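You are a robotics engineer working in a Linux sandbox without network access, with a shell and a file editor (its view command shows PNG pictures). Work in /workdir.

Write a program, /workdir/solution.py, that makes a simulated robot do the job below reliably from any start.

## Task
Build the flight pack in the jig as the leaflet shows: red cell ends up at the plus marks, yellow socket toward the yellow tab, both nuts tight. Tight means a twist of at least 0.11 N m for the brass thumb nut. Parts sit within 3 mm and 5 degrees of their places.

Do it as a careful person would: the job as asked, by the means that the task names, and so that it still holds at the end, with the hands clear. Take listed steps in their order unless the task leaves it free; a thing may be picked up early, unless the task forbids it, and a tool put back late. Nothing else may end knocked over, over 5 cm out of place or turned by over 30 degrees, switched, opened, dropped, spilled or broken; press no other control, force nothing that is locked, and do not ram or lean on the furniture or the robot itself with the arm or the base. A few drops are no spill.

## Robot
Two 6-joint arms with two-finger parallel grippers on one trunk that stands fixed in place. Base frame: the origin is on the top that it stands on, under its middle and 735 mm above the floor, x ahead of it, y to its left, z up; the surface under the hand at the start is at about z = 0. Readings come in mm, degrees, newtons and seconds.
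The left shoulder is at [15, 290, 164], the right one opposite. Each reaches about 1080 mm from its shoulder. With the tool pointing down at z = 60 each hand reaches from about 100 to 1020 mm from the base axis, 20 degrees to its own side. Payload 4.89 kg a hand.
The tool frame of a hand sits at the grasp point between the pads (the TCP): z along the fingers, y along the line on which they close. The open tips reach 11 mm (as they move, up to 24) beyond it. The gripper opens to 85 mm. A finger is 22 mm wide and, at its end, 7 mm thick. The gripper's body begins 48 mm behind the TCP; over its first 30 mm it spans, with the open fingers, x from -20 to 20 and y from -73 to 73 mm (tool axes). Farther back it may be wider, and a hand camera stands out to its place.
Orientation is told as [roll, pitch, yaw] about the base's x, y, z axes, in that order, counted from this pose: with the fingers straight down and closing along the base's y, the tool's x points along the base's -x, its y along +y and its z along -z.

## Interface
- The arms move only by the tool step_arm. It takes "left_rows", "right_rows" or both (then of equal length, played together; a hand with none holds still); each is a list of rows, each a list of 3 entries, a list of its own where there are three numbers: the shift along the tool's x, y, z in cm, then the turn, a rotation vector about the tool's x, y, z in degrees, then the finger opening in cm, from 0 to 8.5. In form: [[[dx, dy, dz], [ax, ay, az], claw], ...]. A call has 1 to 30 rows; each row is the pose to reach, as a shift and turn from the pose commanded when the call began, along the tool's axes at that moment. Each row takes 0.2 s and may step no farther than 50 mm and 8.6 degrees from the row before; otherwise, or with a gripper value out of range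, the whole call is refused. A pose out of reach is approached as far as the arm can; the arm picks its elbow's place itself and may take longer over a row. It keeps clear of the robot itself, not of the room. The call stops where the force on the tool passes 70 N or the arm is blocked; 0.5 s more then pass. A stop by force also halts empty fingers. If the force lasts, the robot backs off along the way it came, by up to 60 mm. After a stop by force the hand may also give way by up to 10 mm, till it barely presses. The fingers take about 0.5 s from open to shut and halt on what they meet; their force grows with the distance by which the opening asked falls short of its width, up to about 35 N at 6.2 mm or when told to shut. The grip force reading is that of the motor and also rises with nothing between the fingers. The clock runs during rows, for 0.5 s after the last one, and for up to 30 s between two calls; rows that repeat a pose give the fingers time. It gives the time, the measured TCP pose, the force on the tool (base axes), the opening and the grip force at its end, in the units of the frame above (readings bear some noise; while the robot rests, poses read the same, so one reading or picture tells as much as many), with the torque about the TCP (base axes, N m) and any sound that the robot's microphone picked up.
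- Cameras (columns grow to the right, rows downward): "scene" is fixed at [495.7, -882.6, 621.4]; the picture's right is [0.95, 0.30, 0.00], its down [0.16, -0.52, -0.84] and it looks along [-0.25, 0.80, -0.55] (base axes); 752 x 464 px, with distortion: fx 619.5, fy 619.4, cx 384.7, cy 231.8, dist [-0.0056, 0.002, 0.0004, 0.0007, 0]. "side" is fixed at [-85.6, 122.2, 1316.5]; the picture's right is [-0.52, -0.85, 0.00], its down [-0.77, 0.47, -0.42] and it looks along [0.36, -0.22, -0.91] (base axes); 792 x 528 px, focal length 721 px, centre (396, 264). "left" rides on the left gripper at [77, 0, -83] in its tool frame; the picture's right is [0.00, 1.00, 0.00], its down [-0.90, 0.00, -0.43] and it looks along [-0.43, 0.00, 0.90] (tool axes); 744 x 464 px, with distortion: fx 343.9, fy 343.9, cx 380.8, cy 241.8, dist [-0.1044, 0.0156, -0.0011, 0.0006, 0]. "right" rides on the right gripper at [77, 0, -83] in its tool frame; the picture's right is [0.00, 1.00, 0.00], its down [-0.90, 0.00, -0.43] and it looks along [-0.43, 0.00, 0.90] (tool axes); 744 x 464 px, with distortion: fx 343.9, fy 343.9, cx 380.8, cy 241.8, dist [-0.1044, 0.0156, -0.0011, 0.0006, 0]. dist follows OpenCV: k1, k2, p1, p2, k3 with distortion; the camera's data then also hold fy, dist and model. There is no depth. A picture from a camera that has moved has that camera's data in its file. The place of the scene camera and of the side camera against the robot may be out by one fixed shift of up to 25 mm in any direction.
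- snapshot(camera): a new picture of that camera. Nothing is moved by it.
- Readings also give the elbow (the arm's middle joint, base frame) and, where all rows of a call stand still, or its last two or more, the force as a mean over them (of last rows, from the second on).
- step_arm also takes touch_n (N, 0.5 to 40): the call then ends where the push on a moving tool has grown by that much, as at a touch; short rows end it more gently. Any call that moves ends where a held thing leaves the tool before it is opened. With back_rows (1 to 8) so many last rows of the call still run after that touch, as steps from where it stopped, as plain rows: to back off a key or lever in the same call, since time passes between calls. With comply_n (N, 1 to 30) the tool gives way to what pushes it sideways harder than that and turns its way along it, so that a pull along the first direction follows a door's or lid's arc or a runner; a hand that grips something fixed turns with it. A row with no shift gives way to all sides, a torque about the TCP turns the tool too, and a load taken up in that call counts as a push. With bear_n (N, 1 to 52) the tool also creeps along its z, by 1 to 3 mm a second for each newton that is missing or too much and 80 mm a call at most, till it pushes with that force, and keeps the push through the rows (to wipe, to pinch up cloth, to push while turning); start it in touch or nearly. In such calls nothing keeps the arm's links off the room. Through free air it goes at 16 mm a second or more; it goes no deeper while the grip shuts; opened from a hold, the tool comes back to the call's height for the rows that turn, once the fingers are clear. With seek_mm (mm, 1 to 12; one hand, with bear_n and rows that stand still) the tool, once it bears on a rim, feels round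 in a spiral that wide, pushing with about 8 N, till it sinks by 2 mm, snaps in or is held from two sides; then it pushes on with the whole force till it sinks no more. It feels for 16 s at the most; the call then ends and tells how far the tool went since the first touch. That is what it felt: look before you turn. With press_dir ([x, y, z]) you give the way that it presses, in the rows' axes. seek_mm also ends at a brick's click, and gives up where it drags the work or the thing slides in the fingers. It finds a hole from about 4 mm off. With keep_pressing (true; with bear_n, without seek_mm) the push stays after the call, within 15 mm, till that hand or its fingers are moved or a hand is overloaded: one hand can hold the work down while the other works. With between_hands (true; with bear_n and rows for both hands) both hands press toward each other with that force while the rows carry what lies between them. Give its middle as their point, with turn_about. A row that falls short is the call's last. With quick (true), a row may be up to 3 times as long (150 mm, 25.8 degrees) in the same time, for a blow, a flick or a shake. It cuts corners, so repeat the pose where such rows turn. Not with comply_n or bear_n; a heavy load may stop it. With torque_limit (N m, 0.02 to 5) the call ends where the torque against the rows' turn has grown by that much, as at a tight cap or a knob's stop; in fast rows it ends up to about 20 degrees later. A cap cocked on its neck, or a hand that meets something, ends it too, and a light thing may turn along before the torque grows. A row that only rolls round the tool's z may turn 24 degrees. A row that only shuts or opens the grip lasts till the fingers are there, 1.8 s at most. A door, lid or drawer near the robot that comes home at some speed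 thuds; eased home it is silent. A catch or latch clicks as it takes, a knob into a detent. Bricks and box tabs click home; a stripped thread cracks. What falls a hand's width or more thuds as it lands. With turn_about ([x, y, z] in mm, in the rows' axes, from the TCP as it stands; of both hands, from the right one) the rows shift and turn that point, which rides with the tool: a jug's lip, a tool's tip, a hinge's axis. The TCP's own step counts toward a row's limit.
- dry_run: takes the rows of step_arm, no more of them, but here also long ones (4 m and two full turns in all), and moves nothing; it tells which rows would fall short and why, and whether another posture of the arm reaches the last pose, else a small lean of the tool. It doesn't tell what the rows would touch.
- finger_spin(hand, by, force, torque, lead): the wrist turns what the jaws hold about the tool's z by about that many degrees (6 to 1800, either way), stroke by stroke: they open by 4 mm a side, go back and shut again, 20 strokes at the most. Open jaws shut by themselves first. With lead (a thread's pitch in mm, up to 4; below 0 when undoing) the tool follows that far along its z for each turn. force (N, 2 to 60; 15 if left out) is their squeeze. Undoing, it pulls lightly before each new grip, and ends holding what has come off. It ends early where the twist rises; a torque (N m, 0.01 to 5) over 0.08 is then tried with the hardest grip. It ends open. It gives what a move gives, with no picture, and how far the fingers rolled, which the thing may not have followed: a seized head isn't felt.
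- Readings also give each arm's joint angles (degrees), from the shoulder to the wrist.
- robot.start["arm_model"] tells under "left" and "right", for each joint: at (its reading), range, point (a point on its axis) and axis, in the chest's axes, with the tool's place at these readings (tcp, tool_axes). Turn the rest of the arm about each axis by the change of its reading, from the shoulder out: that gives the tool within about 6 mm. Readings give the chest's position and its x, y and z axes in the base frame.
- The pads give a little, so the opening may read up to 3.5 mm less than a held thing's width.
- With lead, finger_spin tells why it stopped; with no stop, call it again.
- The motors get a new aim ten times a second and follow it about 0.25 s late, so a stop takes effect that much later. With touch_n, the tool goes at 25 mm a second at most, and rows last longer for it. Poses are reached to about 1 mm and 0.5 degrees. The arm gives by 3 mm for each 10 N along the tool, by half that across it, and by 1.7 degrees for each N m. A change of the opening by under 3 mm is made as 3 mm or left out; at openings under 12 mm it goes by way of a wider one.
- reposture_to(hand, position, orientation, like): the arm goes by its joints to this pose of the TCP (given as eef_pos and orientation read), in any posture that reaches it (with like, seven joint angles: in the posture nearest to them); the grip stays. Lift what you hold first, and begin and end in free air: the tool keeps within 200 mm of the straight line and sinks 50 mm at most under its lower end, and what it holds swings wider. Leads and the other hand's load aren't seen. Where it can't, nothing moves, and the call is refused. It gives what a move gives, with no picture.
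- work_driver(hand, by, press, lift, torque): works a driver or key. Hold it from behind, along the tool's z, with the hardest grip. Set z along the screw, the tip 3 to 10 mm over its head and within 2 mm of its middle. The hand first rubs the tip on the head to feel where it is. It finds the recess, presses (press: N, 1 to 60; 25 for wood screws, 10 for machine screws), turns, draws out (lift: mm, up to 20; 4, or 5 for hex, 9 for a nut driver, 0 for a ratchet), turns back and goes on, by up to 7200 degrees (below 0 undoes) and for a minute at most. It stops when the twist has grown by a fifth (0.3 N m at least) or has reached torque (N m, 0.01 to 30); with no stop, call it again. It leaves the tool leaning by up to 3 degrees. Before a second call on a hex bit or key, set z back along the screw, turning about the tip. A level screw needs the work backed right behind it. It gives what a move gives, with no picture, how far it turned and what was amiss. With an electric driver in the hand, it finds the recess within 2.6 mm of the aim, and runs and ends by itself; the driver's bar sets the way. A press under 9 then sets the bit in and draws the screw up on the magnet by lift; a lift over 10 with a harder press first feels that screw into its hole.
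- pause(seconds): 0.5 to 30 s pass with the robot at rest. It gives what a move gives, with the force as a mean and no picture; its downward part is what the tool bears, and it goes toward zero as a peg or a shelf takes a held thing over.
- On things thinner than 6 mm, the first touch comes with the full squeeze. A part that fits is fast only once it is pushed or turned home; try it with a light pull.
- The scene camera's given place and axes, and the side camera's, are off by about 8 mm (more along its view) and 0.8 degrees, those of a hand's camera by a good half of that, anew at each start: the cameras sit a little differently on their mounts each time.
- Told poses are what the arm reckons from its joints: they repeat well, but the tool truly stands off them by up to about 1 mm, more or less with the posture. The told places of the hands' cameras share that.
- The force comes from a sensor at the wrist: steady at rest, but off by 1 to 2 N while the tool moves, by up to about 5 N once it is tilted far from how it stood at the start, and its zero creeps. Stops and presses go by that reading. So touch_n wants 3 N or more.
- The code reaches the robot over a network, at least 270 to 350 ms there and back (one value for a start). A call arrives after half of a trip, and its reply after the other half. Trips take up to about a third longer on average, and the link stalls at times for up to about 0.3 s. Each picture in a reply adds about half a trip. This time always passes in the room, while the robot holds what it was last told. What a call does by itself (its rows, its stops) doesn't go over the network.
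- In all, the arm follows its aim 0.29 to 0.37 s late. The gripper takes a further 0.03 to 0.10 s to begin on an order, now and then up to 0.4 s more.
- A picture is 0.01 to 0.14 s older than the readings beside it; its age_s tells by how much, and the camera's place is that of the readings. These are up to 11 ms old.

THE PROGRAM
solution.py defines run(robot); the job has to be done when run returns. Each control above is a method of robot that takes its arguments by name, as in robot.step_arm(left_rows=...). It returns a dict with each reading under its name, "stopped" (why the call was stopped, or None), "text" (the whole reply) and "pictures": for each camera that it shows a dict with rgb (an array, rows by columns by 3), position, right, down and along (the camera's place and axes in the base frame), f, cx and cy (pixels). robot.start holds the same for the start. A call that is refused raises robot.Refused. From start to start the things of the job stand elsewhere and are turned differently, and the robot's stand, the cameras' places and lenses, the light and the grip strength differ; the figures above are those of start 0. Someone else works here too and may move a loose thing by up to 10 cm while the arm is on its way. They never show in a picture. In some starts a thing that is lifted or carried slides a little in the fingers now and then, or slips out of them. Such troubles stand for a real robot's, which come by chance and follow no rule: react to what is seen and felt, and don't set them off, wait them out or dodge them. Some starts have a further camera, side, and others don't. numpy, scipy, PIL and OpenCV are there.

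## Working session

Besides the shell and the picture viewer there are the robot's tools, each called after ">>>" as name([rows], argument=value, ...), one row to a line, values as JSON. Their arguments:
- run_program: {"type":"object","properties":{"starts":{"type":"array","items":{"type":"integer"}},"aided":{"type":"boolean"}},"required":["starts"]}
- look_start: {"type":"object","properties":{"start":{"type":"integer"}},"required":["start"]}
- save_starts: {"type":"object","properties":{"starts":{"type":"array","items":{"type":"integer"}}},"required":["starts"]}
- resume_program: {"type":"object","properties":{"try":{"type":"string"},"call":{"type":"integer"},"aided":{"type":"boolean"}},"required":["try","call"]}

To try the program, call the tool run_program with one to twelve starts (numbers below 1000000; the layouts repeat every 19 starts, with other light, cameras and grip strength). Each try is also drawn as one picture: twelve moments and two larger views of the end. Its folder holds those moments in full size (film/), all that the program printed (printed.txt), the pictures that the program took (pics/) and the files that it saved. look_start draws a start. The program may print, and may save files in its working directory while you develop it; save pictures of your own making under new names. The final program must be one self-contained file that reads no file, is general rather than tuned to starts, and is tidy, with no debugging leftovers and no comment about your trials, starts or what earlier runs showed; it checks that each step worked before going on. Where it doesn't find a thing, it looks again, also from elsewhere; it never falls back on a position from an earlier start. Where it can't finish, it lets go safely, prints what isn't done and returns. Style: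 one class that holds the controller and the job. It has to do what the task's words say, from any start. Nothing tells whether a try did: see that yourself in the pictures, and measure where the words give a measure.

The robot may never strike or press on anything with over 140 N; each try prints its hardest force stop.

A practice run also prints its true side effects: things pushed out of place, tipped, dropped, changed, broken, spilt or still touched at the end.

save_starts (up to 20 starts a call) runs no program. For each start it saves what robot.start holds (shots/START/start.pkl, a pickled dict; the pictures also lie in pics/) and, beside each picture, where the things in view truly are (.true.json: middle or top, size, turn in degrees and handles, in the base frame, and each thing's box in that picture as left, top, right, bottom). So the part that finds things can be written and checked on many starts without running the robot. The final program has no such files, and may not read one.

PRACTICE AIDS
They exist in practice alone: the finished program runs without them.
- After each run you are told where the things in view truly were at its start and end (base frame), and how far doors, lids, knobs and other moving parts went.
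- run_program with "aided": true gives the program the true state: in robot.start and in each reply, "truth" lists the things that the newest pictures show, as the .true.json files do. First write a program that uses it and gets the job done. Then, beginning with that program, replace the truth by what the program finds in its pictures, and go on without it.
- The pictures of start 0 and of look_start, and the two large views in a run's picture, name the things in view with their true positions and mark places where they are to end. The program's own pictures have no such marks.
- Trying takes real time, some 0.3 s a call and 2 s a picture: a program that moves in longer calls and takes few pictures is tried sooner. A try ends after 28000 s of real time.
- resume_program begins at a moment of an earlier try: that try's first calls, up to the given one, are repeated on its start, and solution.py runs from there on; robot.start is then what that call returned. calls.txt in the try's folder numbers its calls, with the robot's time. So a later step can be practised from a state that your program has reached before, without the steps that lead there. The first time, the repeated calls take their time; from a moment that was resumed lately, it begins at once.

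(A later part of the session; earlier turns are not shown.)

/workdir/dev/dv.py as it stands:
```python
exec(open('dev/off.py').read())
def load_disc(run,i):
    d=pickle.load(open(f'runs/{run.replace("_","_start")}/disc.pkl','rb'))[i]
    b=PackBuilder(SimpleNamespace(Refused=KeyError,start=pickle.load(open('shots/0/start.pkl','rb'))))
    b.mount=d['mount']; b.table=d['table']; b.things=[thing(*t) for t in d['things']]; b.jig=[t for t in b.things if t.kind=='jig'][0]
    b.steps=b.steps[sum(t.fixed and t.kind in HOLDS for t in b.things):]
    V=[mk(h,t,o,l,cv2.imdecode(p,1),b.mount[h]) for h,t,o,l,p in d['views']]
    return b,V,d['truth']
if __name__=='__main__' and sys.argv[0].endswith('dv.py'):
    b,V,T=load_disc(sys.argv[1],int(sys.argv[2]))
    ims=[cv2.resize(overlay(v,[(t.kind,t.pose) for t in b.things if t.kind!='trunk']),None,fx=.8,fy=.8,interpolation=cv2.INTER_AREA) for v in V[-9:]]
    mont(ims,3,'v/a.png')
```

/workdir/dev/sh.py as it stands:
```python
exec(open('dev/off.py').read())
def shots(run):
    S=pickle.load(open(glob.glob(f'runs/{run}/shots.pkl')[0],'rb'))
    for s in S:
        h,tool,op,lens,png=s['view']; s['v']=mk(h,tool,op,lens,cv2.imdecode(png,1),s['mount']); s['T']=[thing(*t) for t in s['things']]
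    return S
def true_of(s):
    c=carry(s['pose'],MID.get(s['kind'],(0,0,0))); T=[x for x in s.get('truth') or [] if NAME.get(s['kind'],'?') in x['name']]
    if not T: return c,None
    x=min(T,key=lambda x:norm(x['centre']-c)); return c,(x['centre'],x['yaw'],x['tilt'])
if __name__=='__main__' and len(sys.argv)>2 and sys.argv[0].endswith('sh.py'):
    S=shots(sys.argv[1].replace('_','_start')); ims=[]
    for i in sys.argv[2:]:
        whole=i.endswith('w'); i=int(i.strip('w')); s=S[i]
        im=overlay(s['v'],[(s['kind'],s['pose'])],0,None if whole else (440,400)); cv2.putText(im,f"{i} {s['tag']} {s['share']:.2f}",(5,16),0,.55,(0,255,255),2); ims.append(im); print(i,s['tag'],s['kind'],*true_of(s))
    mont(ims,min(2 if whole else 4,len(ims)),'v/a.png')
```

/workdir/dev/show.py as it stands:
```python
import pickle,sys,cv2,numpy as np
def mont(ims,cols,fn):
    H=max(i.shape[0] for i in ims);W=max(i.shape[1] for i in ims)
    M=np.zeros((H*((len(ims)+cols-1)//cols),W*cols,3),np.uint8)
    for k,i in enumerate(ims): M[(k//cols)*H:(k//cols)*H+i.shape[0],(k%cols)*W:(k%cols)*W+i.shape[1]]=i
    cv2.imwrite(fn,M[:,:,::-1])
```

```bash
cd /workdir; sed -n 860,1240p solution.py
```

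```text
            self.travel(hand, goal)

    def take_over(self, hand):
        """Get the other arm out of this one's way."""
        self.park("left" if hand == "right" else "right")

    # ----------------------------------------------------------------------------------- looking

    def view(self, hand):
        picture = self.robot.snapshot(camera=hand)["pictures"][hand]
        view = SimpleNamespace(
            hand=hand, tool=self.tool(hand), opening=self.state[hand + "_opening"],
            lens={key: picture[key] for key in ("f", "fy", "cx", "cy", "dist")},
            image=cv2.GaussianBlur(picture["rgb"].astype(np.float32), (0, 0), 0.6))
        set_mount(view, self.mount[hand])
        return view

    def sweep(self, hand, offset=0):
        """Views from high up over this hand's half of the table."""
        self.take_over(hand)
        side, views = SIDE[hand], []
        for x, y, back, outward in SURVEY:
            self.travel(hand, frame(x + offset, side * (y - abs(offset)), 330, side * outward, back) @ DOWN)
            views.append(self.view(hand))
        self.table.setdefault(hand, table_colour(views))
        return views

    def look_about(self, hand, spot, lowest=0):
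        """Views from all round a spot, as far as the hand can get there."""
        self.take_over(hand)
        views, points = [], self.points(self.things)
        for twist, x, y, z in ROUND_ABOUT:
            above = self.posture(hand, frame(*spot[:2], max(z, lowest)) @ DOWN)
            pose = self.lifted(hand, self.posed(hand, np.r_[above[:5], twist]) @ frame(x, y))
            if self.strain(hand, pose) < np.inf and self.room(pose, 85, points) > 20 \
                    and self.in_reach(hand, pose, 0):
                self.travel(hand, pose)
                views.append(self.view(hand))
        return views

    def find_jig(self, views):
        for _, pose in search(plan_views(views, self.table, TABLE), "jig", range(0, 360, 5), 1)[:3]:
            pose, share = best(fit([view], "jig", pose, (15, 15, 22, 0, 0, 5)) for view in views)
            if share > 0.7:
                return thing("jig", at_height(pose, 0), True)
        return None

    def calibrate(self, hand, views):
        """Work out how the camera sits on the hand, from these views and more all round the jig."""
        views, sightings = views + self.look_about(hand, self.jig.pose[:3, 3]), []
        for view in views:
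            pose, share = fit([view], "jig", self.jig.pose, (20, 20, 22, 0, 0, 3))
            pose, share = fit([view], "jig", pose, (3, 3, 3, 2, 2, 1))
            slopes = edge_evidence([view], "jig", pose, (), frame(*pose[:3, 3]), 2)[1]
            if share > 0.6 and len(slopes) > 150:
                arm = np.array((1, 1, 1, 0.1, 0.1, 0.1)) * (0.3 + 0.004 * norm((view.tool - pose)[:2, 3]))
                doubt = inv(slopes.T @ slopes) + np.diag(arm ** 2)
                sightings.append((view.tool, inv(view.camera) @ pose, np.linalg.cholesky(inv(doubt)).T))
        if len(sightings) < 5:
            raise RuntimeError(f"the {hand} camera does not see the jig well")

        def misfit(guess):
            mount, jig = CAMERA_MOUNT @ frame(*guess[:6]), frame(*guess[6:8], yaw=guess[8])
            return np.concatenate([guess[:6] / (10, 10, 10, 1, 1, 1)] + [
                weights @ difference(jig, tool @ mount @ seen) for tool, seen, weights in sightings])

        start = np.r_[np.zeros(6), self.jig.pose[:2, 3], yaw_of(self.jig.pose)]
        found = least_squares(misfit, start, loss="soft_l1", f_scale=2.0).x
        self.mount[hand] = CAMERA_MOUNT @ frame(*found[:6])
        self.jig.pose = frame(*found[6:8], yaw=found[8])
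        for view in views:
            set_mount(view, self.mount[hand])
        return views

    def vacant(self, places, things):
        """Which of the places on the table none of these things stands on."""
        free = np.ones(places.shape[:-1], bool)
        for one in things:
            corners = carry(one.pose, np.concatenate([piece.corners for piece in SHAPES[one.kind]]))
            edges = ConvexHull(corners[:, :2]).equations
            free &= (places @ edges[:, :2].T + edges[:, 2]).max(axis=-1) > 4
        return free

    def floor_at(self, pose):
        """The height of what a part at this place stands on."""
        for kind, top in (("stand", STAND_TOP), ("jig", JIG_TOP)):
            if not self.vacant(pose[None, :2, 3], [one for one in self.things if one.kind == kind])[0]:
                return top
        return 0.0

    def tint(self, views, colour, points):
        """How much of a colour the views show at these points, from 0 to 1."""
        amounts = []
        for view in views:
            pixels = project(view, points)
            values = sample(view.image, pixels)[sample(view.free, pixels) == 1]
            amounts.extend(colour_maps(values, self.table[view.hand])[colour])
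        return sum(amounts) / max(len(amounts), 1)

    def polarity(self, views, pose):
        """The kind of a standing cell, by whether the views show its upper end red."""
        red = self.tint(views, "red", carry(pose, level(circle(15), CELL_LENGTH - 1)))
        return "plus" if red > 0.3 else "minus"

    def colours_agree(self, views, kind, pose):
        """Whether a cell's red end, or the board's yellow socket, shows as it should in this pose."""
        if kind == "board" and tilt_of(pose) > 90:
            return self.tint(views, "yellow", carry(pose, level(patch(56, 10), 0))) < 0.08
        if kind == "board":
            return self.tint(views, "yellow", carry(pose, level(patch(20, 8, 14), 14))) > 0.3
        return kind not in CELLS or tilt_of(pose) > 45 or self.polarity(views, pose) == kind

    def identify(self, views, wanted, look, place, span):
        """The thing that a look found within span of this place, and the share of its outline that shows."""
        if look == "leaflet":
            return thing(look, fit(views, look, place, (8, 15, 0, 0, 0, 5), self.things)[0]), 1.0
        kind, fits = self.polarity(views, place) if look == "upright" else wanted.kinds[0], []
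        for turn in wanted.looks[look]:
            found = thing(kind, place @ resting(kind, *turn))
            for scale in (1, 0.5, 0.25):
                found.pose, share = fit(views, kind, found.pose, np.multiply(span, scale), self.things,
                                        frame(*middle(found)))
            possible = self.points([found])[:, 2].min() > -4 and (
                kind in CELLS or self.colours_agree(views, kind, found.pose))
            fits.append((found, share * possible))
        found, share = best(fits)
        if kind in ROUND:
            straighten(found)
        if kind in CELLS and tilt_of(found.pose) < 45:
            found.kind = self.polarity(views, found.pose)
        return found, share

    def lacking(self, kind):
        """Whether fewer things like this are known than there are."""
        wanted = next(entry for entry in SEARCHES if kind in entry.kinds)
        return sum(one.kind in wanted.kinds for one in self.things) < wanted.total

    def seek(self, views, plan, wanted, look):
        """Candidates for parts that rest in the open."""
        under = "stand" if wanted.kinds == CELLS else None
        free = self.vacant(plan.places, [one for one in self.things if one.kind != under])
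        places = search(plan, look, YAWS.get(look, range(0, 360, 6)), free)[:2 * wanted.total + 2]
        span = 10 if wanted.kinds[0] in ROUND else 16
        return [self.identify(views, wanted, look, at_height(place, self.floor_at(place)), (span, span, 0, 0, 0, 12))
                for _, place in places]

    def hunt(self, views, wanted, look):
        """Candidates for a part that has fallen on or against something, near where the last was handled."""
        green = [one for one in self.things if wanted.kinds == CELLS and one.kind in (*CELLS, "board")]
        plan = plan_views([without(view, green) for view in views], self.table,
                          [(at - 210, at + 210) for at in middle(self.last_part)[:2]])
        return [self.identify(views, wanted, look, place, (8, 8, 10, 12, 12, 10))
                for place in rummage(plan, look, self.points(self.things))[:6]]

    def sighting(self, views, kind, step, others):
        """The pose of a part at or just above a step's seat, and the share of its outline that shows."""
        pose, share = best(fit(views, kind, frame(z=z) @ self.seat(step), (2, 2, 5, 1, 1, 1), others)
                           for z in {0, step.rest})
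        return thing(kind, pose), share * (tilt_of(pose) < 3 and self.colours_agree(views, kind, pose))

    def check_seats(self, views, wanted):
        """Candidates for a part that has fallen into a free seat."""
        return [self.sighting(views, self.polarity(views, self.seat(step)) if step.kind in CELLS else step.kind,
                              step, self.things) for step in self.steps if step.kind in wanted.kinds]

    def admit(self, candidates, least):
        """Note the clearest of the candidates, as long as they are lacking and have room."""
        for found, share in sorted(candidates, key=lambda entry: -entry[1]):
            hollow = ("stand", "carrier") if found.kind in CELLS else ("stand",)
            solids = [one for one in self.things if one.kind not in hollow and found.kind != "cover"]
            if share > least and self.lacking(found.kind) and all(overlap(found, one) < 0.15 for one in solids):
                found.fixed = found.kind not in HOLDS
                self.things.append(found)

    def discover(self, views):
        """Find all that is not yet part of the pack. Tells whether nothing is lacking.

        The part that was handled last may lie anyhow, so it takes more to be sure of its kind.
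        """
        self.things = [one for one in self.things if one.fixed]
        plan = plan_views(views, self.table, TABLE)
        for wanted in SEARCHES:
            kind, candidates = wanted.kinds[0], []
            least = wanted.sure if self.last_part.kind in wanted.kinds else 0.5
            for look in wanted.looks:
                if self.lacking(kind):
                    candidates += self.seek(views, plan, wanted, look)
                    self.admit(candidates, least)
            if self.lacking(kind):
                self.admit(self.check_seats(views, wanted), 0.54)
            for look in wanted.looks:
                if self.lacking(kind) and kind in HOLDS:
                    candidates += self.hunt(views, wanted, look)
                    self.admit(candidates, least)
            self.admit(candidates, 0.5)
        return not any(self.lacking(wanted.kinds[0]) for wanted in SEARCHES)

    def look_round(self, offset):
        return [view for hand in SIDE for view in self.sweep(hand, offset)]

    def take_stock(self, views, offsets):
        """Find the parts in these views, and look from further places while one is lacking."""
        for offset in offsets:
            if self.discover(views):
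                return
            views = views + self.look_round(offset)
        self.discover(views)

    def survey(self):
        """Find the jig, calibrate both cameras on it and find the parts."""
        for hand in SIDE:
            self.rise(hand, max(0, 350 - self.aim[hand][2, 3]))
        views = []
        for offset in SWEEP_OFFSETS:
            views += self.look_round(offset)
            self.jig = self.find_jig(views)
            if self.jig:
                break
        else:
            raise RuntimeError("the jig is not in sight")
        views = [view for hand in ("right", "left")
                 for view in self.calibrate(hand, [view for view in views if view.hand == hand])]
        self.things.append(self.jig)
        self.last_part, self.last_hand = self.jig, "left"
        self.take_stock(views, SWEEP_OFFSETS[1:])

    # ---------------------------------------------------------------------------------- planning

    def others(self, part):
        """All that stands about, but for this part and what the hands hold."""
        return [one for one in self.things if not any(one is it for it in (part, *self.load.values()))]

    def seat(self, step):
        """The pose in which a step's part is to end."""
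        for one in self.things:
            if one.fixed and one.kind == "carrier":
                return one.pose @ frame(*step.place)
        return self.jig.pose @ frame(z=JIG_TOP) @ frame(*step.place)

    def grip_for(self, part, yaw, lean):
        """The tool's pose in the part's frame when it holds the part."""
        width, x, tips = HOLDS[part.kind]
        past_stud = 38 * np.sign(lean) if part.kind == "carrier" and abs(lean) > 15 else 0
        pads = frame(x, yaw=yaw) @ frame(past_stud, pitch=lean)
        grip = pads @ frame(z=finger_reach(width) - PAD_DEPTH) @ DOWN
        return frame(z=tips - underside(grip, gripper_boxes(width)[:1])) @ grip

    def strain(self, hand, pose):
        """How awkward it is for the arm to stand like this; infinite where it may not."""
        heading, radius, z, pitch, roll, twist = self.posture(hand, pose)
        forearm = z - WRIST_BACK * pose[2, 2] + WRIST_LENGTH * np.sin(np.radians(pitch))
        ahead = np.sqrt(radius ** 2 - WRIST_ASIDE ** 2) - WRIST_LENGTH * np.cos(np.radians(pitch))
        reach = np.hypot(ahead, forearm + TRAVEL_HEIGHT - SHOULDER_HEIGHT)
        studs = [carry(one.pose, level(STUDS, 0)) for one in self.things
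                 if one.kind == "carrier" and tilt_of(one.pose) < 95]
        if abs(twist) > TWIST_LIMIT or radius < 200 or reach > LONGEST_REACH or forearm < 175 \
                or not all(self.shoulder_is_clear(hand, heading, points, 15) for points in studs):
            return np.inf
        return (abs(twist) + pitch ** 2 + roll ** 2) / 60 + radius / 100 + max(0, 250 - radius) / 4

    def room(self, pose, opening, points):
        """How near the hand comes to the points and, less strictly, to the table."""
        boxes = gripper_boxes(opening)
        return min(clearance(pose, boxes, points), 2 * underside(pose, boxes))

    def obstacles(self, part, place):
        points = self.points(self.others(part))
        return points[norm(points[:, :2] - place[:2, 3], axis=1) < 300]

    def suits(self, hand, part, pose, width):
        """Whether the hand has room to stand at this pose while it holds the part."""
        return self.strain(hand, pose) < np.inf and self.room(pose, width + 3, self.obstacles(part, pose)) > 0.5

    def ways_to_place(self, part, goal):
        """For each hand and lean, the cost of each turn of the grip with the part at the goal."""
        width, points, ways = HOLDS[part.kind][0], self.obstacles(part, goal), {}
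        leans = [lean for lean in ((0,) if part.kind == "nut" else LEANS)
                 if clearance(self.grip_for(part, 0, lean), gripper_boxes(width + 8), skin(part.kind)) > 2]
        for lean, yaw in product(leans, range(0, 360, 15 if part.kind in ROUND else 180)):
            pose = goal @ self.grip_for(part, yaw, lean)
            strains = {hand: self.strain(hand, pose) for hand in SIDE}
            room = self.room(pose, width + 5, points) if min(strains.values()) < np.inf else 0
            for hand, strain in strains.items():
                if room > 1 and strain < np.inf:
                    ways.setdefault((hand, lean), {})[yaw] = 30 / min(room, 6) + strain
        return ways

    def ways_to_take(self, part, grip, width, points, costs):
        """The plans for a grip, with each hand in costs, opened as wide as there is room."""
        costs = {hand: cost + self.strain(hand, part.pose @ grip) for hand, cost in costs.items()}
        for spare in (16, 8) if min(costs.values()) < np.inf else ():
            opening = min(width + spare, 85)
            room = min(self.room(part.pose @ grip, opening, points), (opening - width) / 2)
            for hand, cost in costs.items():
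                if room > 1.5 and cost < np.inf:
                    yield SimpleNamespace(cost=cost + 40 / room, hand=hand, part=part, grip=grip, width=width,
                                          opening=opening)

    def ways_to_fit(self, part, goal):
        """The plans by which one grip takes a standing part from where it is to the goal."""
        points, turns = self.obstacles(part, part.pose), range(0, 360, 15 if part.kind in ROUND else 180)
        for ((hand, lean), costs), yaw in product(self.ways_to_place(part, goal).items(), turns):
            last_yaw = min(costs, key=costs.get) if part.kind in ROUND else yaw
            for plan in self.ways_to_take(part, self.grip_for(part, yaw, lean), HOLDS[part.kind][0], points,
                                          {hand: costs.get(last_yaw, np.inf)}):
                plan.turn = frame(yaw=last_yaw - yaw)
                yield plan

    def rest_for(self, kind, grip, width):
        """The best way to leave a part on the table out of this grip: its rank, the tool's tilt, the pose."""
        ways = [(np.inf, 0.0, frame())]
        for rank, rest in rests(kind):
            tilt = 180 - tilt_of(rest @ grip)
            if tilt < 62 and underside(rest @ grip, gripper_boxes(width + 10)) > 1:
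                ways.append((rank, tilt, rest))
        return min(ways, key=lambda way: way[:2])

    def ways_to_clear(self, part, below=np.inf):
        """The plans by which a part, however it lies, can be taken to a rest of a rank below this one."""
        points, spins = self.obstacles(part, part.pose), range(0, 180, 30 if part.kind in ROUND else 180)
        for (width, pinch), spin, lean in product(PINCHES[part.kind], spins, range(0, 360, 15)):
            pads = frame(yaw=spin) @ pinch @ frame(pitch=lean)
            if tilt_of(part.pose @ pads) > 50 or abs((part.pose @ pads)[2, 1]) > 0.55:
                continue
            for depth, twist in product((8, 3) if part.kind in ROUND else (8, 3, -2), (0, 180)):
                grip = pads @ frame(z=finger_reach(width) - depth, yaw=twist) @ DOWN
                rank, tilt, _ = self.rest_for(part.kind, grip, width)
                cost = 150 * rank + tilt ** 2 / 60 + 2 * (8 - depth) + 40 * abs((part.pose @ grip)[2, 1])
                if rank < below and clearance(grip, gripper_boxes(width + 8), skin(part.kind)) > 2:
                    yield from self.ways_to_take(part, grip, width, points, dict.fromkeys(SIDE, cost))

    def ways_to_drag(self, part):
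        """The plans by which the finger tips, nearly shut, can be set on top of a part."""
        points, own = self.obstacles(part, part.pose), self.points([part])
        x, y, _ = middle(part)
        top = own[norm(own[:, :2] - (x, y), axis=1) < 12, 2].max()
        leans = [(0, 0), *circle(40, corners=4), *circle(80, corners=4)]
        for yaw, (roll, pitch) in product(range(0, 360, 30), leans):
            pose = frame(x, y, top, roll, pitch, yaw_of(part.pose) + yaw) @ frame(z=finger_reach(0)) @ DOWN
            cost = 20 * abs(np.sin(np.radians(yaw)))
            yield from self.ways_to_take(part, inv(part.pose) @ pose, 0, points, dict.fromkeys(SIDE, cost))

    def way_out(self, part):
        """The level shift by which a part gets the most room."""
        around, own = cKDTree(self.points(self.others(part))[:, :2]), self.points([part])[:, :2]
        return max(circle(100, corners=12),
                   key=lambda way: sum(around.query(own + share * way)[0].min() for share in (0.2, 0.5, 1)))

    def approach(self, plan, height):
        """The tool's pose on its way down to the plan's grip, square to the line on which the fingers close."""
        pose = plan.part.pose @ plan.grip
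        return frame(*height * ((0, 0, 1) - pose[:3, 1] * pose[2, 1])) @ pose

    def way_is_free(self, plan):
        points = self.obstacles(plan.part, plan.part.pose)
        return all(self.room(self.approach(plan, height), plan.opening, points) > 0.5 for height in (15, 30, 50, 75))

    def choose(self, plans, ends_well):
        """The roomiest and plainest of the plans that an arm can carry out; those like failed ones come last."""
        def cost(plan):
            return plan.cost + 30 * sum(norm(difference(failed, plan.part.pose @ plan.grip)) < 45
                                        for failed in self.failed_picks)

        tried = {hand: [] for hand in SIDE}
        for plan in sorted(plans, key=cost):
            pose, known = plan.part.pose @ plan.grip, tried[plan.hand]
            if len(known) < 50 and all(norm(difference(pose, other)) > 12 for other in known) \
                    and self.way_is_free(plan):
                known.append(pose)
                self.take_over(plan.hand)
                if self.in_reach(plan.hand, pose) and ends_well(plan):
                    return plan
        return None

    def plan_step(self, step, parts):
        goal = frame(z=step.rest) @ self.seat(step)
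        return self.choose([plan for part in parts for plan in self.ways_to_fit(part, goal)],
                           lambda plan: self.in_reach(plan.hand, goal @ plan.turn @ plan.grip))

    def spare_places(self, part, rest):
        """A few free places on the table for the part: near it, handy for both arms, away from the trunk."""
```

```bash
cd /workdir; sed -n 1240,1605p solution.py
```

```text
        """A few free places on the table for the part: near it, handy for both arms, away from the trunk."""
        places = np.array(list(product(range(180, 561, 20), range(-460, 461, 20))), float)
        size = norm(carry(rest, skin(part.kind))[:, :2], axis=1).max()
        gap = cKDTree(self.points(self.others(part))[:, :2]).query(places)[0] - size
        radii = [norm(places - base, axis=1) for base in self.base.values()]
        merit = np.minimum(gap, 60) - 0.1 * norm(places - part.pose[:2, 3], axis=1) \
            - 0.3 * np.maximum(np.max(radii, axis=0) - 720, 0) \
            - 0.3 * np.maximum(330 - np.min(radii, axis=0), 0) - 0.3 * np.maximum(300 - norm(places, axis=1), 0)
        merit[(gap < 20) | (np.min(radii, axis=0) < 270) | ~self.vacant(places, self.others(part))] = -np.inf
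        for _ in range(6):
            if merit.max() > -np.inf:
                place = places[merit.argmax()]
                merit[norm(places - place, axis=1) < 70] = -np.inf
                yield frame(*place)

    def leads_on(self, part, pose, rank):
        """Whether a part that is left in this pose is upright, or can be brought nearer to that."""
        def is_handy(plan):
            wrist = carry(pose @ plan.grip, (0, 0, -WRIST_BACK))[:2]
            return all(norm(wrist - base) > 330 for base in self.base.values()) and self.way_is_free(plan)

        before, part.pose = part.pose, pose
        possible = rank == 0 or any(map(is_handy, self.ways_to_clear(part, rank)))
        part.pose = before
        return possible

    def spare_pose(self, hand, part, grip, width):
        """A pose in a free place in which the hand can leave the part out of this grip, if there is one.

        A part that is left lying is best stood up again if its top points away from the arm.
        """
        rank, _, rest = self.rest_for(part.kind, grip, width)
        for place in self.spare_places(part, rest):
            away = (place[:2, 3] - self.base[hand]) / norm(place[:2, 3] - self.base[hand])
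            poses = [place @ frame(yaw=yaw) @ rest for yaw in range(0, 360, 30)]
            poses = [pose for pose in poses if self.suits(hand, part, pose @ grip, width + 8)]
            poses.sort(key=lambda pose: self.strain(hand, pose @ grip) - 40 * min(0.3, pose[:2, 2] @ away))
            for pose in poses[:3]:
                if self.in_reach(hand, pose @ grip) and self.leads_on(part, pose, rank):
                    return pose
        return None

    # --------------------------------------------------------------------------- taking and leaving

    def sight(self, hand, part, span):
        """Look at a part where it stands and correct its pose; it may be out by span."""
        view = self.view(hand)
        up, turn = 0 if part.kind in ROUND else 1.2, 0 if part.kind in ROUND and stands(part) else span / 2
        pose, share = fit([view], part.kind, part.pose, (span, span, up, 0, 0, turn), self.others(part))
        if share < (0.4 if stands(part) else 0.3) or not self.colours_agree([view], part.kind, pose):
            raise RuntimeError(f"the {name(part.kind)} is not where it was seen")
        part.pose = pose

    def pick(self, plan):
        """Come down to the part, looking at it on the way, and take it."""
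        hand, part = self.last_hand, self.last_part = plan.hand, plan.part
        self.failed_picks.append(part.pose @ plan.grip)
        self.opening[hand] = plan.opening
        self.travel(hand, self.lifted(hand, self.approach(plan, 30)))
        self.sight(hand, part, 8)
        for height, span in ((30, 3), (0, 2)):
            if self.feel(hand, self.approach(plan, height)) > 2:
                raise RuntimeError(f"something is in the way to the {name(part.kind)}")
            self.sight(hand, part, span)
        part.home, part.width, part.grip = part.pose, plan.width, inv(self.tool(hand)) @ part.pose
        part.grip[1, 3] = inv(plan.grip)[1, 3]
        self.set_fingers(hand, 0)
        if not self.is_between_fingers(hand, part.width):
            self.set_fingers(hand, plan.opening)
            raise RuntimeError(f"the {name(part.kind)} is not between the fingers")
        self.failed_picks.pop()
        self.load[hand] = part
        self.shift(hand, frame(z=12) @ self.aim[hand])

    def ease(self, hand):
        """Stop pushing down, so that the hand stays where it is when the fingers open."""
        self.play(hand, [at_height(self.aim[hand], self.tool(hand)[2, 3])])

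    def let_go(self, hand, spare):
        self.load[hand] = None
        self.set_fingers(hand, min(self.state[hand + "_opening"] + spare, 85))
        self.rise(hand, 45)

    def set_aside(self, hand):
        """Set the held part down in a free place, or else where it came from."""
        part = self.load[hand]
        pose = self.spare_pose(hand, part, inv(part.grip), part.width)
        pose = part.home if pose is None else pose
        self.travel(hand, self.lifted(hand, pose @ inv(part.grip)))
        self.load[hand], part.pose = None, pose
        self.feel(hand, frame(z=-2.5) @ pose @ inv(part.grip), 5)
        self.ease(hand)
        self.let_go(hand, 10)

    def clear(self, parts):
        """Move the first of these parts that can be taken to a free place. Tells whether one could."""
        for part in parts:
            plan = self.choose(self.ways_to_clear(part), lambda plan: self.spare_pose(
                plan.hand, plan.part, plan.grip, plan.width) is not None)
            if plan:
                self.pick(plan)
                self.set_aside(plan.hand)
                if part.kind not in ROUND and tilt_of(part.home) > 45:
                    self.recover()
                return True
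        return False

    def drag(self, part):
        """Pull a part that is hemmed in on the bare table into the open. Tells whether that was tried."""
        way = frame(*self.way_out(part))
        plan = self.floor_at(frame(*middle(part))) == 0 and self.choose(
            self.ways_to_drag(part), lambda plan: self.suits(plan.hand, part, way @ part.pose @ plan.grip, 8))
        if not plan:
            return False
        hand, _ = self.last_hand, self.last_part = plan.hand, part
        self.failed_picks.append(part.pose @ plan.grip)
        self.opening[hand] = 8.0
        self.travel(hand, self.lifted(hand, self.approach(plan, 30)))
        self.feel(hand, self.approach(plan, -8))
        if not self.state["stopped"]:
            self.resume(hand)
            raise RuntimeError(f"the fingers do not get to the {name(part.kind)}")
        self.play(hand, [frame(z=-2) @ self.tool(hand)])
        self.feel(hand, way @ self.aim[hand], 20)
        self.recover()
        return True

    def candidates(self, kind):
        """The loose parts that can serve as this kind; a cell may have to be turned over for it."""
        spare = [part for part in self.loose() if part.kind in CELLS and {kind, part.kind} == set(CELLS)]
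        for part in sorted(spare, key=stands):
            if tilt_of(part.pose) > 60 or not any(one.kind == kind for one in self.loose()):
                relabel(part)
        return [part for part in self.loose() if part.kind == kind]

    def fetch(self, step):
        """Take a part for the step, in a grip that suits its seat; first clear what hinders that."""
        moved = []
        for _ in range(6):
            parts = self.candidates(step.kind)
            if self.clear([part for part in self.loose() if not self.vacant(middle(part)[None, :2], [self.jig])[0]]):
                continue
            if self.occupants(step):
                raise RuntimeError(f"a {name(step.kind)} lies in the way at the seat")
            if not parts:
                raise RuntimeError(f"no {name(step.kind)} is in sight")
            plan = self.plan_step(step, [part for part in parts if stands(part)])
            if plan:
                self.pick(plan)
                return plan
            nearest = sorted(self.loose(), key=lambda part: norm(middle(part) - middle(parts[0])))
            neighbours = [part for part in nearest[1:4]
                          if norm(middle(part) - middle(parts[0])) < 150 and id(part) not in moved]
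            if not (self.clear(sorted(parts, key=stands) + neighbours) or any(map(self.drag, parts))):
                break
            moved.append(id(self.last_part))
        raise RuntimeError(f"no hand has room to take the {name(step.kind)} to its seat")

    # ------------------------------------------------------------------------------------ fitting

    def see_pack(self, view):
        """Correct where the jig and the carrier are, as this view shows them."""
        for part in self.things:
            if part.fixed and part.kind in ("jig", "carrier"):
                start, span = (part.pose, 2.0) if part is self.jig else (self.jig.pose @ frame(z=JIG_TOP), 0.7)
                others = self.others(part) + [self.load[view.hand]]
                pose, share = fit([view], part.kind, start, (span, span, 0, 0, 0, 0.5), others)
                part.pose = pose if share > 0.5 else start

    def see_load(self, hand, enough=1.0):
        """Where the held part is. It may have sagged or swung between the pads, or shifted anyhow.

        The first is taken for true if it fits about as well, or with a share that is enough.
        """
        view, part = self.view(hand), self.load[hand]
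        hinge = frame(*carry(view.tool, (0, 0, finger_reach(view.opening) - PAD_DEPTH)),
                      yaw=np.degrees(np.arctan2(-view.tool[0, 1], view.tool[1, 1])))
        swing = 0.5 if part.kind == "nut" else 6
        sagged, shifted = (fit([view], part.kind, view.tool @ part.grip, span, self.others(part), hinge)
                           for span in ((0.2, 0.7, 10, 0.3, swing, 0.3), (8, 0.7, 10, 0.5, 10, 0.5)))
        pose, share = sagged if sagged[1] > min(shifted[1] - 0.12, enough) else shifted
        if share < 0.4:
            raise RuntimeError(f"the {name(part.kind)} does not sit in the fingers as it did")
        part.pose = pose
        return inv(view.tool) @ pose

    def insert(self, plan, step):
        """Lower the held part onto its seat and push it home; aim anew if it catches.

        A nut that meets no thread is upside down. It is set aside, and the answer is False.
        """
        hand, part = plan.hand, plan.part

        def goal(z, aside=(0, 0)):
            return frame(*aside, z) @ self.seat(step) @ plan.turn @ inv(part.grip)

        self.travel(hand, self.lifted(hand, goal(step.entry + 15)))
        for aside in ((0, 0), (0, 0), (1, 0), (-1, 0), (0, 1), (0, -1)):
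            part.grip = self.see_load(hand)
            if not self.suits(hand, part, goal(step.rest), part.width):
                raise RuntimeError(f"the {name(part.kind)} has shifted too far in the fingers")
            self.feel(hand, goal(step.entry + 10))
            self.see_pack(self.view(hand))
            droop = (self.tool(hand) - self.aim[hand])[:2, :3] @ part.grip[:3, 3]
            self.feel(hand, goal(step.entry + 3, aside - droop))
            short = self.feel(hand, goal(step.rest - 3, aside - droop), 12)
            if part.kind == "nut" and short < 1.5:
                part.grip = part.grip @ relabel(part)
                self.set_aside(hand)
                return False
            self.ease(hand)
            self.see_load(hand, 0.5)
            if (part.pose - self.seat(step))[2, 3] < step.rest + 2.5:
                return True
            self.rise(hand, 15)
        raise RuntimeError(f"the {name(part.kind)} does not go in")

    def twist_held(self, hand):
        """Turn the nut on in small steps. Gives the greatest twist that it bears at rest."""
        posture = self.posture(hand, self.aim[hand])
        self.shift(hand, self.posed(hand, np.r_[posture[:5], np.clip(posture[5], -70, 150)]))
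        zero, greatest = self.state[hand + "_ft_torque"][2], 0.0
        opening = self.state[hand + "_opening"]
        self.set_fingers(hand, 0)
        for _ in range(32):
            self.play(hand, [self.aim[hand] @ frame(yaw=2.5)] * 2)
            greatest = max(greatest, self.state[hand + "_ft_torque"][2] - zero)
            if greatest >= NUT_TWIST:
                break
        self.set_fingers(hand, opening)
        return greatest

    def tighten(self, hand, step):
        """Spin the nut down its stud till it holds the twist."""
        self.load[hand] = None
        lowest = self.seat(step)[2, 3] + HOLDS["nut"][2] + finger_reach(HOLDS["nut"][0])
        for _ in range(8):
            self.state = self.robot.finger_spin(hand=hand, by=900, torque=NUT_TWIST, lead=THREAD_PITCH)
            stopped, self.opening[hand] = self.state["stopped"], self.state[hand + "_opening"]
            self.resume(hand)
            if self.aim[hand][2, 3] < lowest:
                self.shift(hand, at_height(self.aim[hand], lowest + 1))
            if stopped and self.twist_held(hand) >= LEAST_TWIST:
                return
        raise RuntimeError("the nut does not get tight")

    def height_over_seat(self, hand, step, part):
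        """How far above its seat a look shows the step's part; infinite if it does not show."""
        view = self.view(hand)
        found, share = self.sighting([view], step.kind, step, self.others(part))
        return (found.pose - self.seat(step))[2, 3] if share > 0.55 else np.inf

    def confirm(self, plan, step):
        """Make sure that the part is home; press a cell down that has not slid home by itself."""
        hand = plan.hand
        for turn in (0, 50, -100):
            posture = self.posture(hand, self.aim[hand])
            posture[5] -= turn * np.sign(posture[5])
            if turn:
                self.travel(hand, self.posed(hand, posture))
            if self.height_over_seat(hand, step, plan.part) < 2.8:
                plan.part.pose, plan.part.fixed = self.seat(step), True
                return
            if step.kind == "minus":
                goal = frame(z=step.rest - 3) @ self.seat(step) @ plan.turn @ plan.grip
                self.opening[hand] = 0
                self.travel(hand, self.lifted(hand, goal))
                self.feel(hand, goal, 8)
                self.opening[hand] = plan.opening
                self.rise(hand)
        raise RuntimeError(f"the {name(step.kind)} does not show in its seat")

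    def occupants(self, step):
        """The loose parts of the step's kind that are in or right above its seat."""
        near = 0.55 * np.ptp(skin(step.kind)[:, 0])
        return [part for part in self.loose()
                if part.kind == step.kind and norm(middle(part)[:2] - self.seat(step)[:2, 3]) < near]

    def find_at_seat(self, step):
        """Look whether a part that is nowhere else is at its seat. Gives a plan if so."""
        part, known = thing(step.kind, frame(z=step.rest) @ self.seat(step)), self.things
        doubles = [id(one) for one in self.occupants(step)[:1]]
        elsewhere = self.things = [one for one in known if id(one) not in doubles]
        plan = self.plan_step(step, [part]) if self.lacking(step.kind) else None
        self.things = known
        if not plan:
            return None
        self.opening[plan.hand], plan.turn = plan.opening, frame()
        self.travel(plan.hand, self.lifted(plan.hand, frame(z=45) @ part.pose @ plan.grip))
        self.things = elsewhere + [part]
        if self.height_over_seat(plan.hand, step, part) > step.rest + 4:
            self.things = known
            return None
        if step.kind == "nut":
            self.feel(plan.hand, part.pose @ plan.grip)
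        return plan

    # ------------------------------------------------------------------------------------ the job

    def assemble(self):
        """Carry out the leaflet's next step. Of like steps, one whose part has fallen into its seat is first."""
        alike = [step for step in self.steps if step.kind == self.steps[0].kind]
        step = next(filter(self.occupants, alike), alike[0])
        plan = self.find_at_seat(step)
        for _ in range(3):
            if plan is None:
                plan = self.fetch(step)
                plan = plan if self.insert(plan, step) else None
        if plan is None:
            raise RuntimeError("the nut finds no thread either way up")
        if step.kind == "nut":
            self.tighten(plan.hand, step)
        self.let_go(plan.hand, 5 if step.kind in ROUND else 10)
        self.confirm(plan, step)
        self.steps.remove(step)

    def free_hands(self):
        """Set aside what a hand still holds, and lift both hands clear."""
        for hand in SIDE:
            if self.load[hand]:
                self.set_aside(hand)
            self.rise(hand, max(0, LOOKOUT_HEIGHT - self.aim[hand][2, 3]))
            self.opening[hand] = 85.0

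    def recover(self, attempt=1):
        """Free the hands and find the parts anew, looking closely where one was last handled."""
        self.free_hands()
        offsets = np.roll(SWEEP_OFFSETS, 1 - attempt)
        views = self.look_about(self.last_hand, middle(self.last_part), LOOKOUT_HEIGHT)
        self.take_stock(views + self.look_round(offsets[0]), offsets[1:3])

    def persist(self):
        """Carry out the next step; after a mishap, recover and try again."""
        kind = self.steps[0].kind
        for attempt in range(12):
            try:
                if attempt:
                    self.recover(attempt)
                return self.assemble()
            except self.mishaps as mishap:
                print(f"While fitting the {name(kind)}: {mishap}.")
        raise RuntimeError(f"the {name(kind)} could not be fitted")

    def withdraw(self):
        """Leave both hands open, empty and clear of the work."""
        try:
            self.free_hands()
            for hand in SIDE:
                self.park(hand)
        except self.mishaps as mishap:
            print(f"The hands could not be drawn back all the way: {mishap}.")

    def build(self):
        try:
            self.survey()
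            while self.steps:
                self.persist()
            print("The pack is built and both nuts are tight.")
        except self.mishaps as mishap:
            left = ", ".join(name(step.kind) for step in self.steps)
            print(f"Stopped because {mishap}. Not fitted: {left}.")
        self.withdraw()


def run(robot):
    PackBuilder(robot).build()
```

```bash
cd /workdir; python3 dev/sh.py 036_3003 91w 92w 93w 94w
```

```text
91 sight nut [261.11 -87.86   9.  ] None
92 sight nut [261.11 -87.86   9.  ] None
93 sight nut [261.8  -87.56   9.  ] None
94 sight nut [261.82 -88.15   9.  ] None
```

View /workdir/v/a.png

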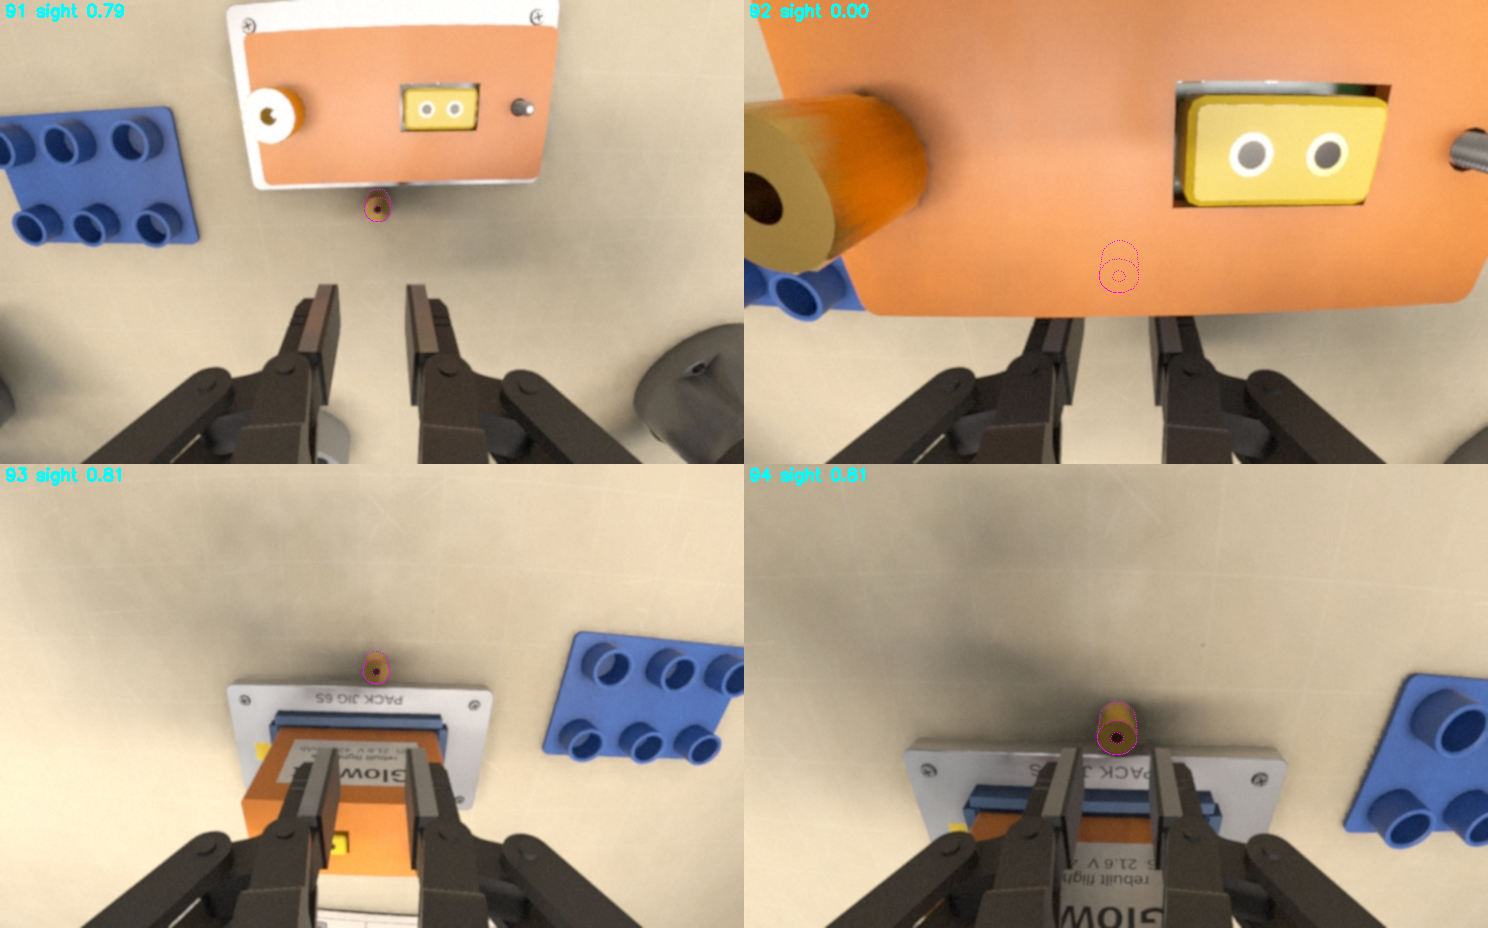

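```bash
cd /workdir; ls dev; cat dev/off.py; echo ------; cat dev/t9.py; echo ------; cat dev/common.py
```

```text
base.py
cal0.pkl
chaos.py
common.py
crop.py
dv.py
ed.py
final.sh
lg.sh
lint.py
m1.py
m2.py
m3.py
m4.py
meas.py
mk.sh
mkres.py
off.py
pol.py
probe.py
raw.py
resume.py
sh.py
show.py
st.py
t1.py
t10.py
t11.py
t12.py
t13.py
t14.py
t2.py
t3.py
t4.py
t5.py
t6.py
t7.py
t8.py
t9.py
tail.py
tail0.py
x1.py
x2.py
x3.py
import sys,pickle,time,glob;sys.path.insert(0,'dev')
exec(''.join(open(f).read() for f in sorted(glob.glob('src/?.py'))))
from show import mont
np.set_printoptions(precision=2,suppress=True,linewidth=160)
LOG=[]
PackBuilder.note=lambda s,*a: LOG.append(" ".join(str(round(float(x),2) if isinstance(x,float) else x) for x in a if not isinstance(x,list) or a[0]=="score"))
def mk(h,tool,opening,lens,im,mount):
    v=SimpleNamespace(hand=h,tool=tool,opening=opening,lens=lens,image=im.astype(np.float32)); set_mount(v,mount); return v
def builder(fn):
    d=pickle.load(open(fn,'rb')); b=PackBuilder(SimpleNamespace(Refused=KeyError,start=pickle.load(open('shots/0/start.pkl','rb'))))
    b.mount=d['mount']; b.table=d['table']; b.jig=thing('jig',d['jig'],True); b.things.append(b.jig)
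    return b,[mk(*v,b.mount[v[0]]) for v in d["views"]],d['truth']
def overlay(v,items,zoom=1,size=None,others=()):
    uv=np.concatenate([project(v,carry(p,outline(v,k,p,others)[0])) for k,p in items]); im=(255*(v.image/255)**.75).astype(np.uint8)
    if size is None or not len(uv): M=np.array([[1.,0,0],[0,1,0]]); size=size or im.shape[1::-1]; zoom=1
    else:
        c=(uv.min(0)+uv.max(0))/2; zoom=zoom or min(5,.8*min(np.array(size)/(np.ptp(uv,axis=0)+1))); M=np.array([[zoom,0,size[0]/2-zoom*c[0]],[0,zoom,size[1]/2-zoom*c[1]]])
    im=cv2.warpAffine(im,M,size,flags=cv2.INTER_CUBIC)
    for u in uv: cv2.circle(im,tuple(np.round(M@[*u,1]).astype(int)),1 if zoom>1.5 else 0,(255,0,255),-1)
    return im
NAME={'carrier':'carrier','board':'board','cover':'cover','plus':'lithium','minus':'lithium','nut':'nut','leaflet':'leaflet','stand':'stand'}
MID={'carrier':(5.5,0,49),'board':(0,0,8),'cover':(0,0,38),'plus':(0,0,35),'minus':(0,0,35),'nut':(0,0,9),'leaflet':(96,0,133),'stand':(0,0,12)}
def compare(things,truth):
    o=[]
    for t in things:
        if t.kind not in NAME: continue
        c=carry(t.pose,MID[t.kind]); T=[x for x in truth if NAME[t.kind] in x['name']]
        if not T: o.append(t.kind+'?'); continue
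        x=min(T,key=lambda x:norm(x['centre']-c)); e=norm(x['centre']-c); dy=(yaw_of(t.pose)-x['yaw']-(90 if t.kind=='leaflet' else 0)+180)%360-180
        if t.kind=='stand': dy=(dy+90)%180-90
        o.append(f"{t.kind[:4]}:{e:.0f}"+(f"/{dy:.0f}" if t.kind not in('plus','minus','nut') else '')+('!POL' if t.kind in CELLS and (x['tilt']==180)!=(t.kind=='minus') else ''))
    return ' '.join(o)
------
exec(open('dev/dv.py').read())
r,i,k=sys.argv[1].split(':'); b,V,T=load_disc(r,int(i)); part=[t for t in b.loose() if t.kind==k][0]
b.in_reach=lambda *a: True
t=time.time(); P=sorted(b.ways_to_clear(part),key=lambda p:p.cost); print(len(P),time.time()-t)
for p in P[:8]:
    pose=b.spare_pose(p.hand,part,p.grip,p.width)
    print(p.hand,round(p.cost),p.grip[:3,3],'lean',round(180-tilt_of(p.grip)),b.posture(p.hand,part.pose@p.grip),None if pose is None else (pose[:3,3],round(tilt_of(pose)),b.posture(p.hand,pose@p.grip)),round(time.time()-t))
------


import pickle, traceback
np.set_printoptions(precision=2,suppress=True,linewidth=200)
SHOTS=[]; LOG=[]; DISC=[]
def _pack(v): return (v.hand,v.tool,v.opening,v.lens,cv2.imencode('.png',v.image.round().astype(np.uint8))[1])
def _note(s,*a):
    if a[0]=='played':
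        t=[l for l in s.state['text'].split('\n') if not l.startswith(('left','right','chest','time'))]
        if not t: return
        a=('reply',a[1],' | '.join(t)[:300],s.tool(a[1])[:3,3],s.state[a[1]+'_opening'])
    if a[0]=='discovered':
        DISC.append(dict(views=[_pack(v) for v in a[1]],mount=dict(s.mount),table=s.table,things=[(t.kind,t.pose,t.fixed) for t in s.things],truth=TRUTH[-len(a[1]):]))
        a=('discovered',len(DISC)-1,' '.join(f"{t.kind}({t.pose[0,3]:.0f},{t.pose[1,3]:.0f},{yaw_of(t.pose):.0f}{'' if abs(t.pose[2,3])<6 else ',z%.0f'%t.pose[2,3]}{'' if stands(t) else ',tilt%.0f'%tilt_of(t.pose)})" for t in s.things if not t.fixed))
    if a[0]=='mishap': a=('MISHAP',traceback.format_exc().strip().split('\n')[-1],[l.split()[-1] for l in traceback.format_exc().split('\n') if l.startswith('  File')])
    LOG.append(' '.join(map(str,[getattr(s,'calls',0),f"{s.state['time']:.0f}s",*[round(float(x),2) if isinstance(x,float) else x for x in a]])))
def _show(s,tag,v,kind,pose,share,d):
    _note(s,tag,kind,'#%d'%len(SHOTS),float(share),d)
    SHOTS.append(dict(tag=tag,kind=kind,pose=pose,share=share,view=_pack(v),mount=s.mount[v.hand],things=[(t.kind,t.pose,t.fixed) for t in s.things],truth=TRUTH[-1] if TRUTH else None))
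PackBuilder.note=_note; PackBuilder.show=_show
TRUTH=[]
class Counted:
    def __init__(s,r): s.r=r; s.start=r.start; s.Refused=r.Refused; s.n=0
    def __getattr__(s,k):
        def f(**a):
            s.n+=1; s.b.calls=s.n; o=getattr(s.r,k)(**a)
            if k=='snapshot': TRUTH.append(o.get('truth'))
            return o
        return f
def _save():
    pickle.dump(SHOTS,open('shots.pkl','wb')); pickle.dump(DISC,open('disc.pkl','wb')); open('log.txt','w').write('\n'.join(LOG)+'\n')
```

```bash
cd /workdir; nproc; free -g; ls -la runs/*/disc.pkl | wc -l; cat dev/tail.py; grep -n "self.note(\|self.show(" src/*.py | cut -c1-220
```

```text
2
               total        used        free      shared  buff/cache   available
Mem:               3           0           3           0           0           3
Swap:              0           0           0
83
def run(robot):
    r=Counted(robot); b=r.b=PackBuilder(r)
    try: b.build()
    except Exception: traceback.print_exc()
    _save()
src/c.py:137:        self.note('played', hand)
src/c.py:198:        self.note('feel', hand, float(short), stopped and stopped[:70], self.state[hand + '_ft_force'], self.state[hand + '_ft_torque'], difference(self.aim[hand], self.tool(hand)))
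src/c.py:335:        self.note('cal', hand, found, len(sightings), misfit(found).std())
src/d.py:25:        self.note('red', colour, float(sum(amounts) / max(len(amounts), 1)), len(amounts))
src/d.py:59:        self.note('identify', look, found.kind, middle(found), yaw_of(found.pose), tilt_of(found.pose), share, np.array([s for _, s in fits]))
src/d.py:72:        self.note('score', look, [round(float(score), 2) for score, _ in places])
src/d.py:126:        self.note('discovered', views)
src/e.py:147:                    self.note('plan', plan.part.kind, plan.hand, plan.part.pose[:3, 3], 'tilt', round(180 - tilt_of(plan.part.pose @ plan.grip)), 'lean', round(180 - tilt_of(plan.grip)), 'at', plan.grip[:3, 
src/e.py:206:        self.show('sight', view, part.kind, pose, share, difference(part.pose, pose))
src/e.py:225:        self.note('closed', self.state[hand + '_opening'], self.state[hand + '_finger_force'], self.state[hand + '_ft_force'])
src/e.py:247:        self.note('aside', pose[:3, 3], tilt_of(pose), 'tool tilt', 180 - tilt_of(pose @ inv(part.grip)))
src/e.py:327:                self.show('pack', view, part.kind, pose, share, difference(start, pose))
src/e.py:342:        self.show('held', view, part.kind, pose, share, difference(inv(hinge) @ view.tool @ part.grip, inv(hinge) @ pose))
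src/e.py:343:        self.note('shares', float(sagged[1]), float(shifted[1]))
src/e.py:375:            self.note('off', difference(self.seat(step) @ plan.turn, part.pose))
src/e.py:393:        self.note('twist', float(greatest), _, self.state[hand + '_opening'], self.state[hand + '_finger_force'])
src/e.py:405:            self.note('spin', self.state['fingers rolled'], stopped, self.tool(hand)[:3, 3], self.state[hand + '_ft_force'])
src/e.py:416:        self.show('check', view, step.kind, found.pose, share, difference(self.seat(step), found.pose))
src/e.py:508:                self.note('mishap')
src/e.py:524:                self.note('==', self.steps[0].kind)
```

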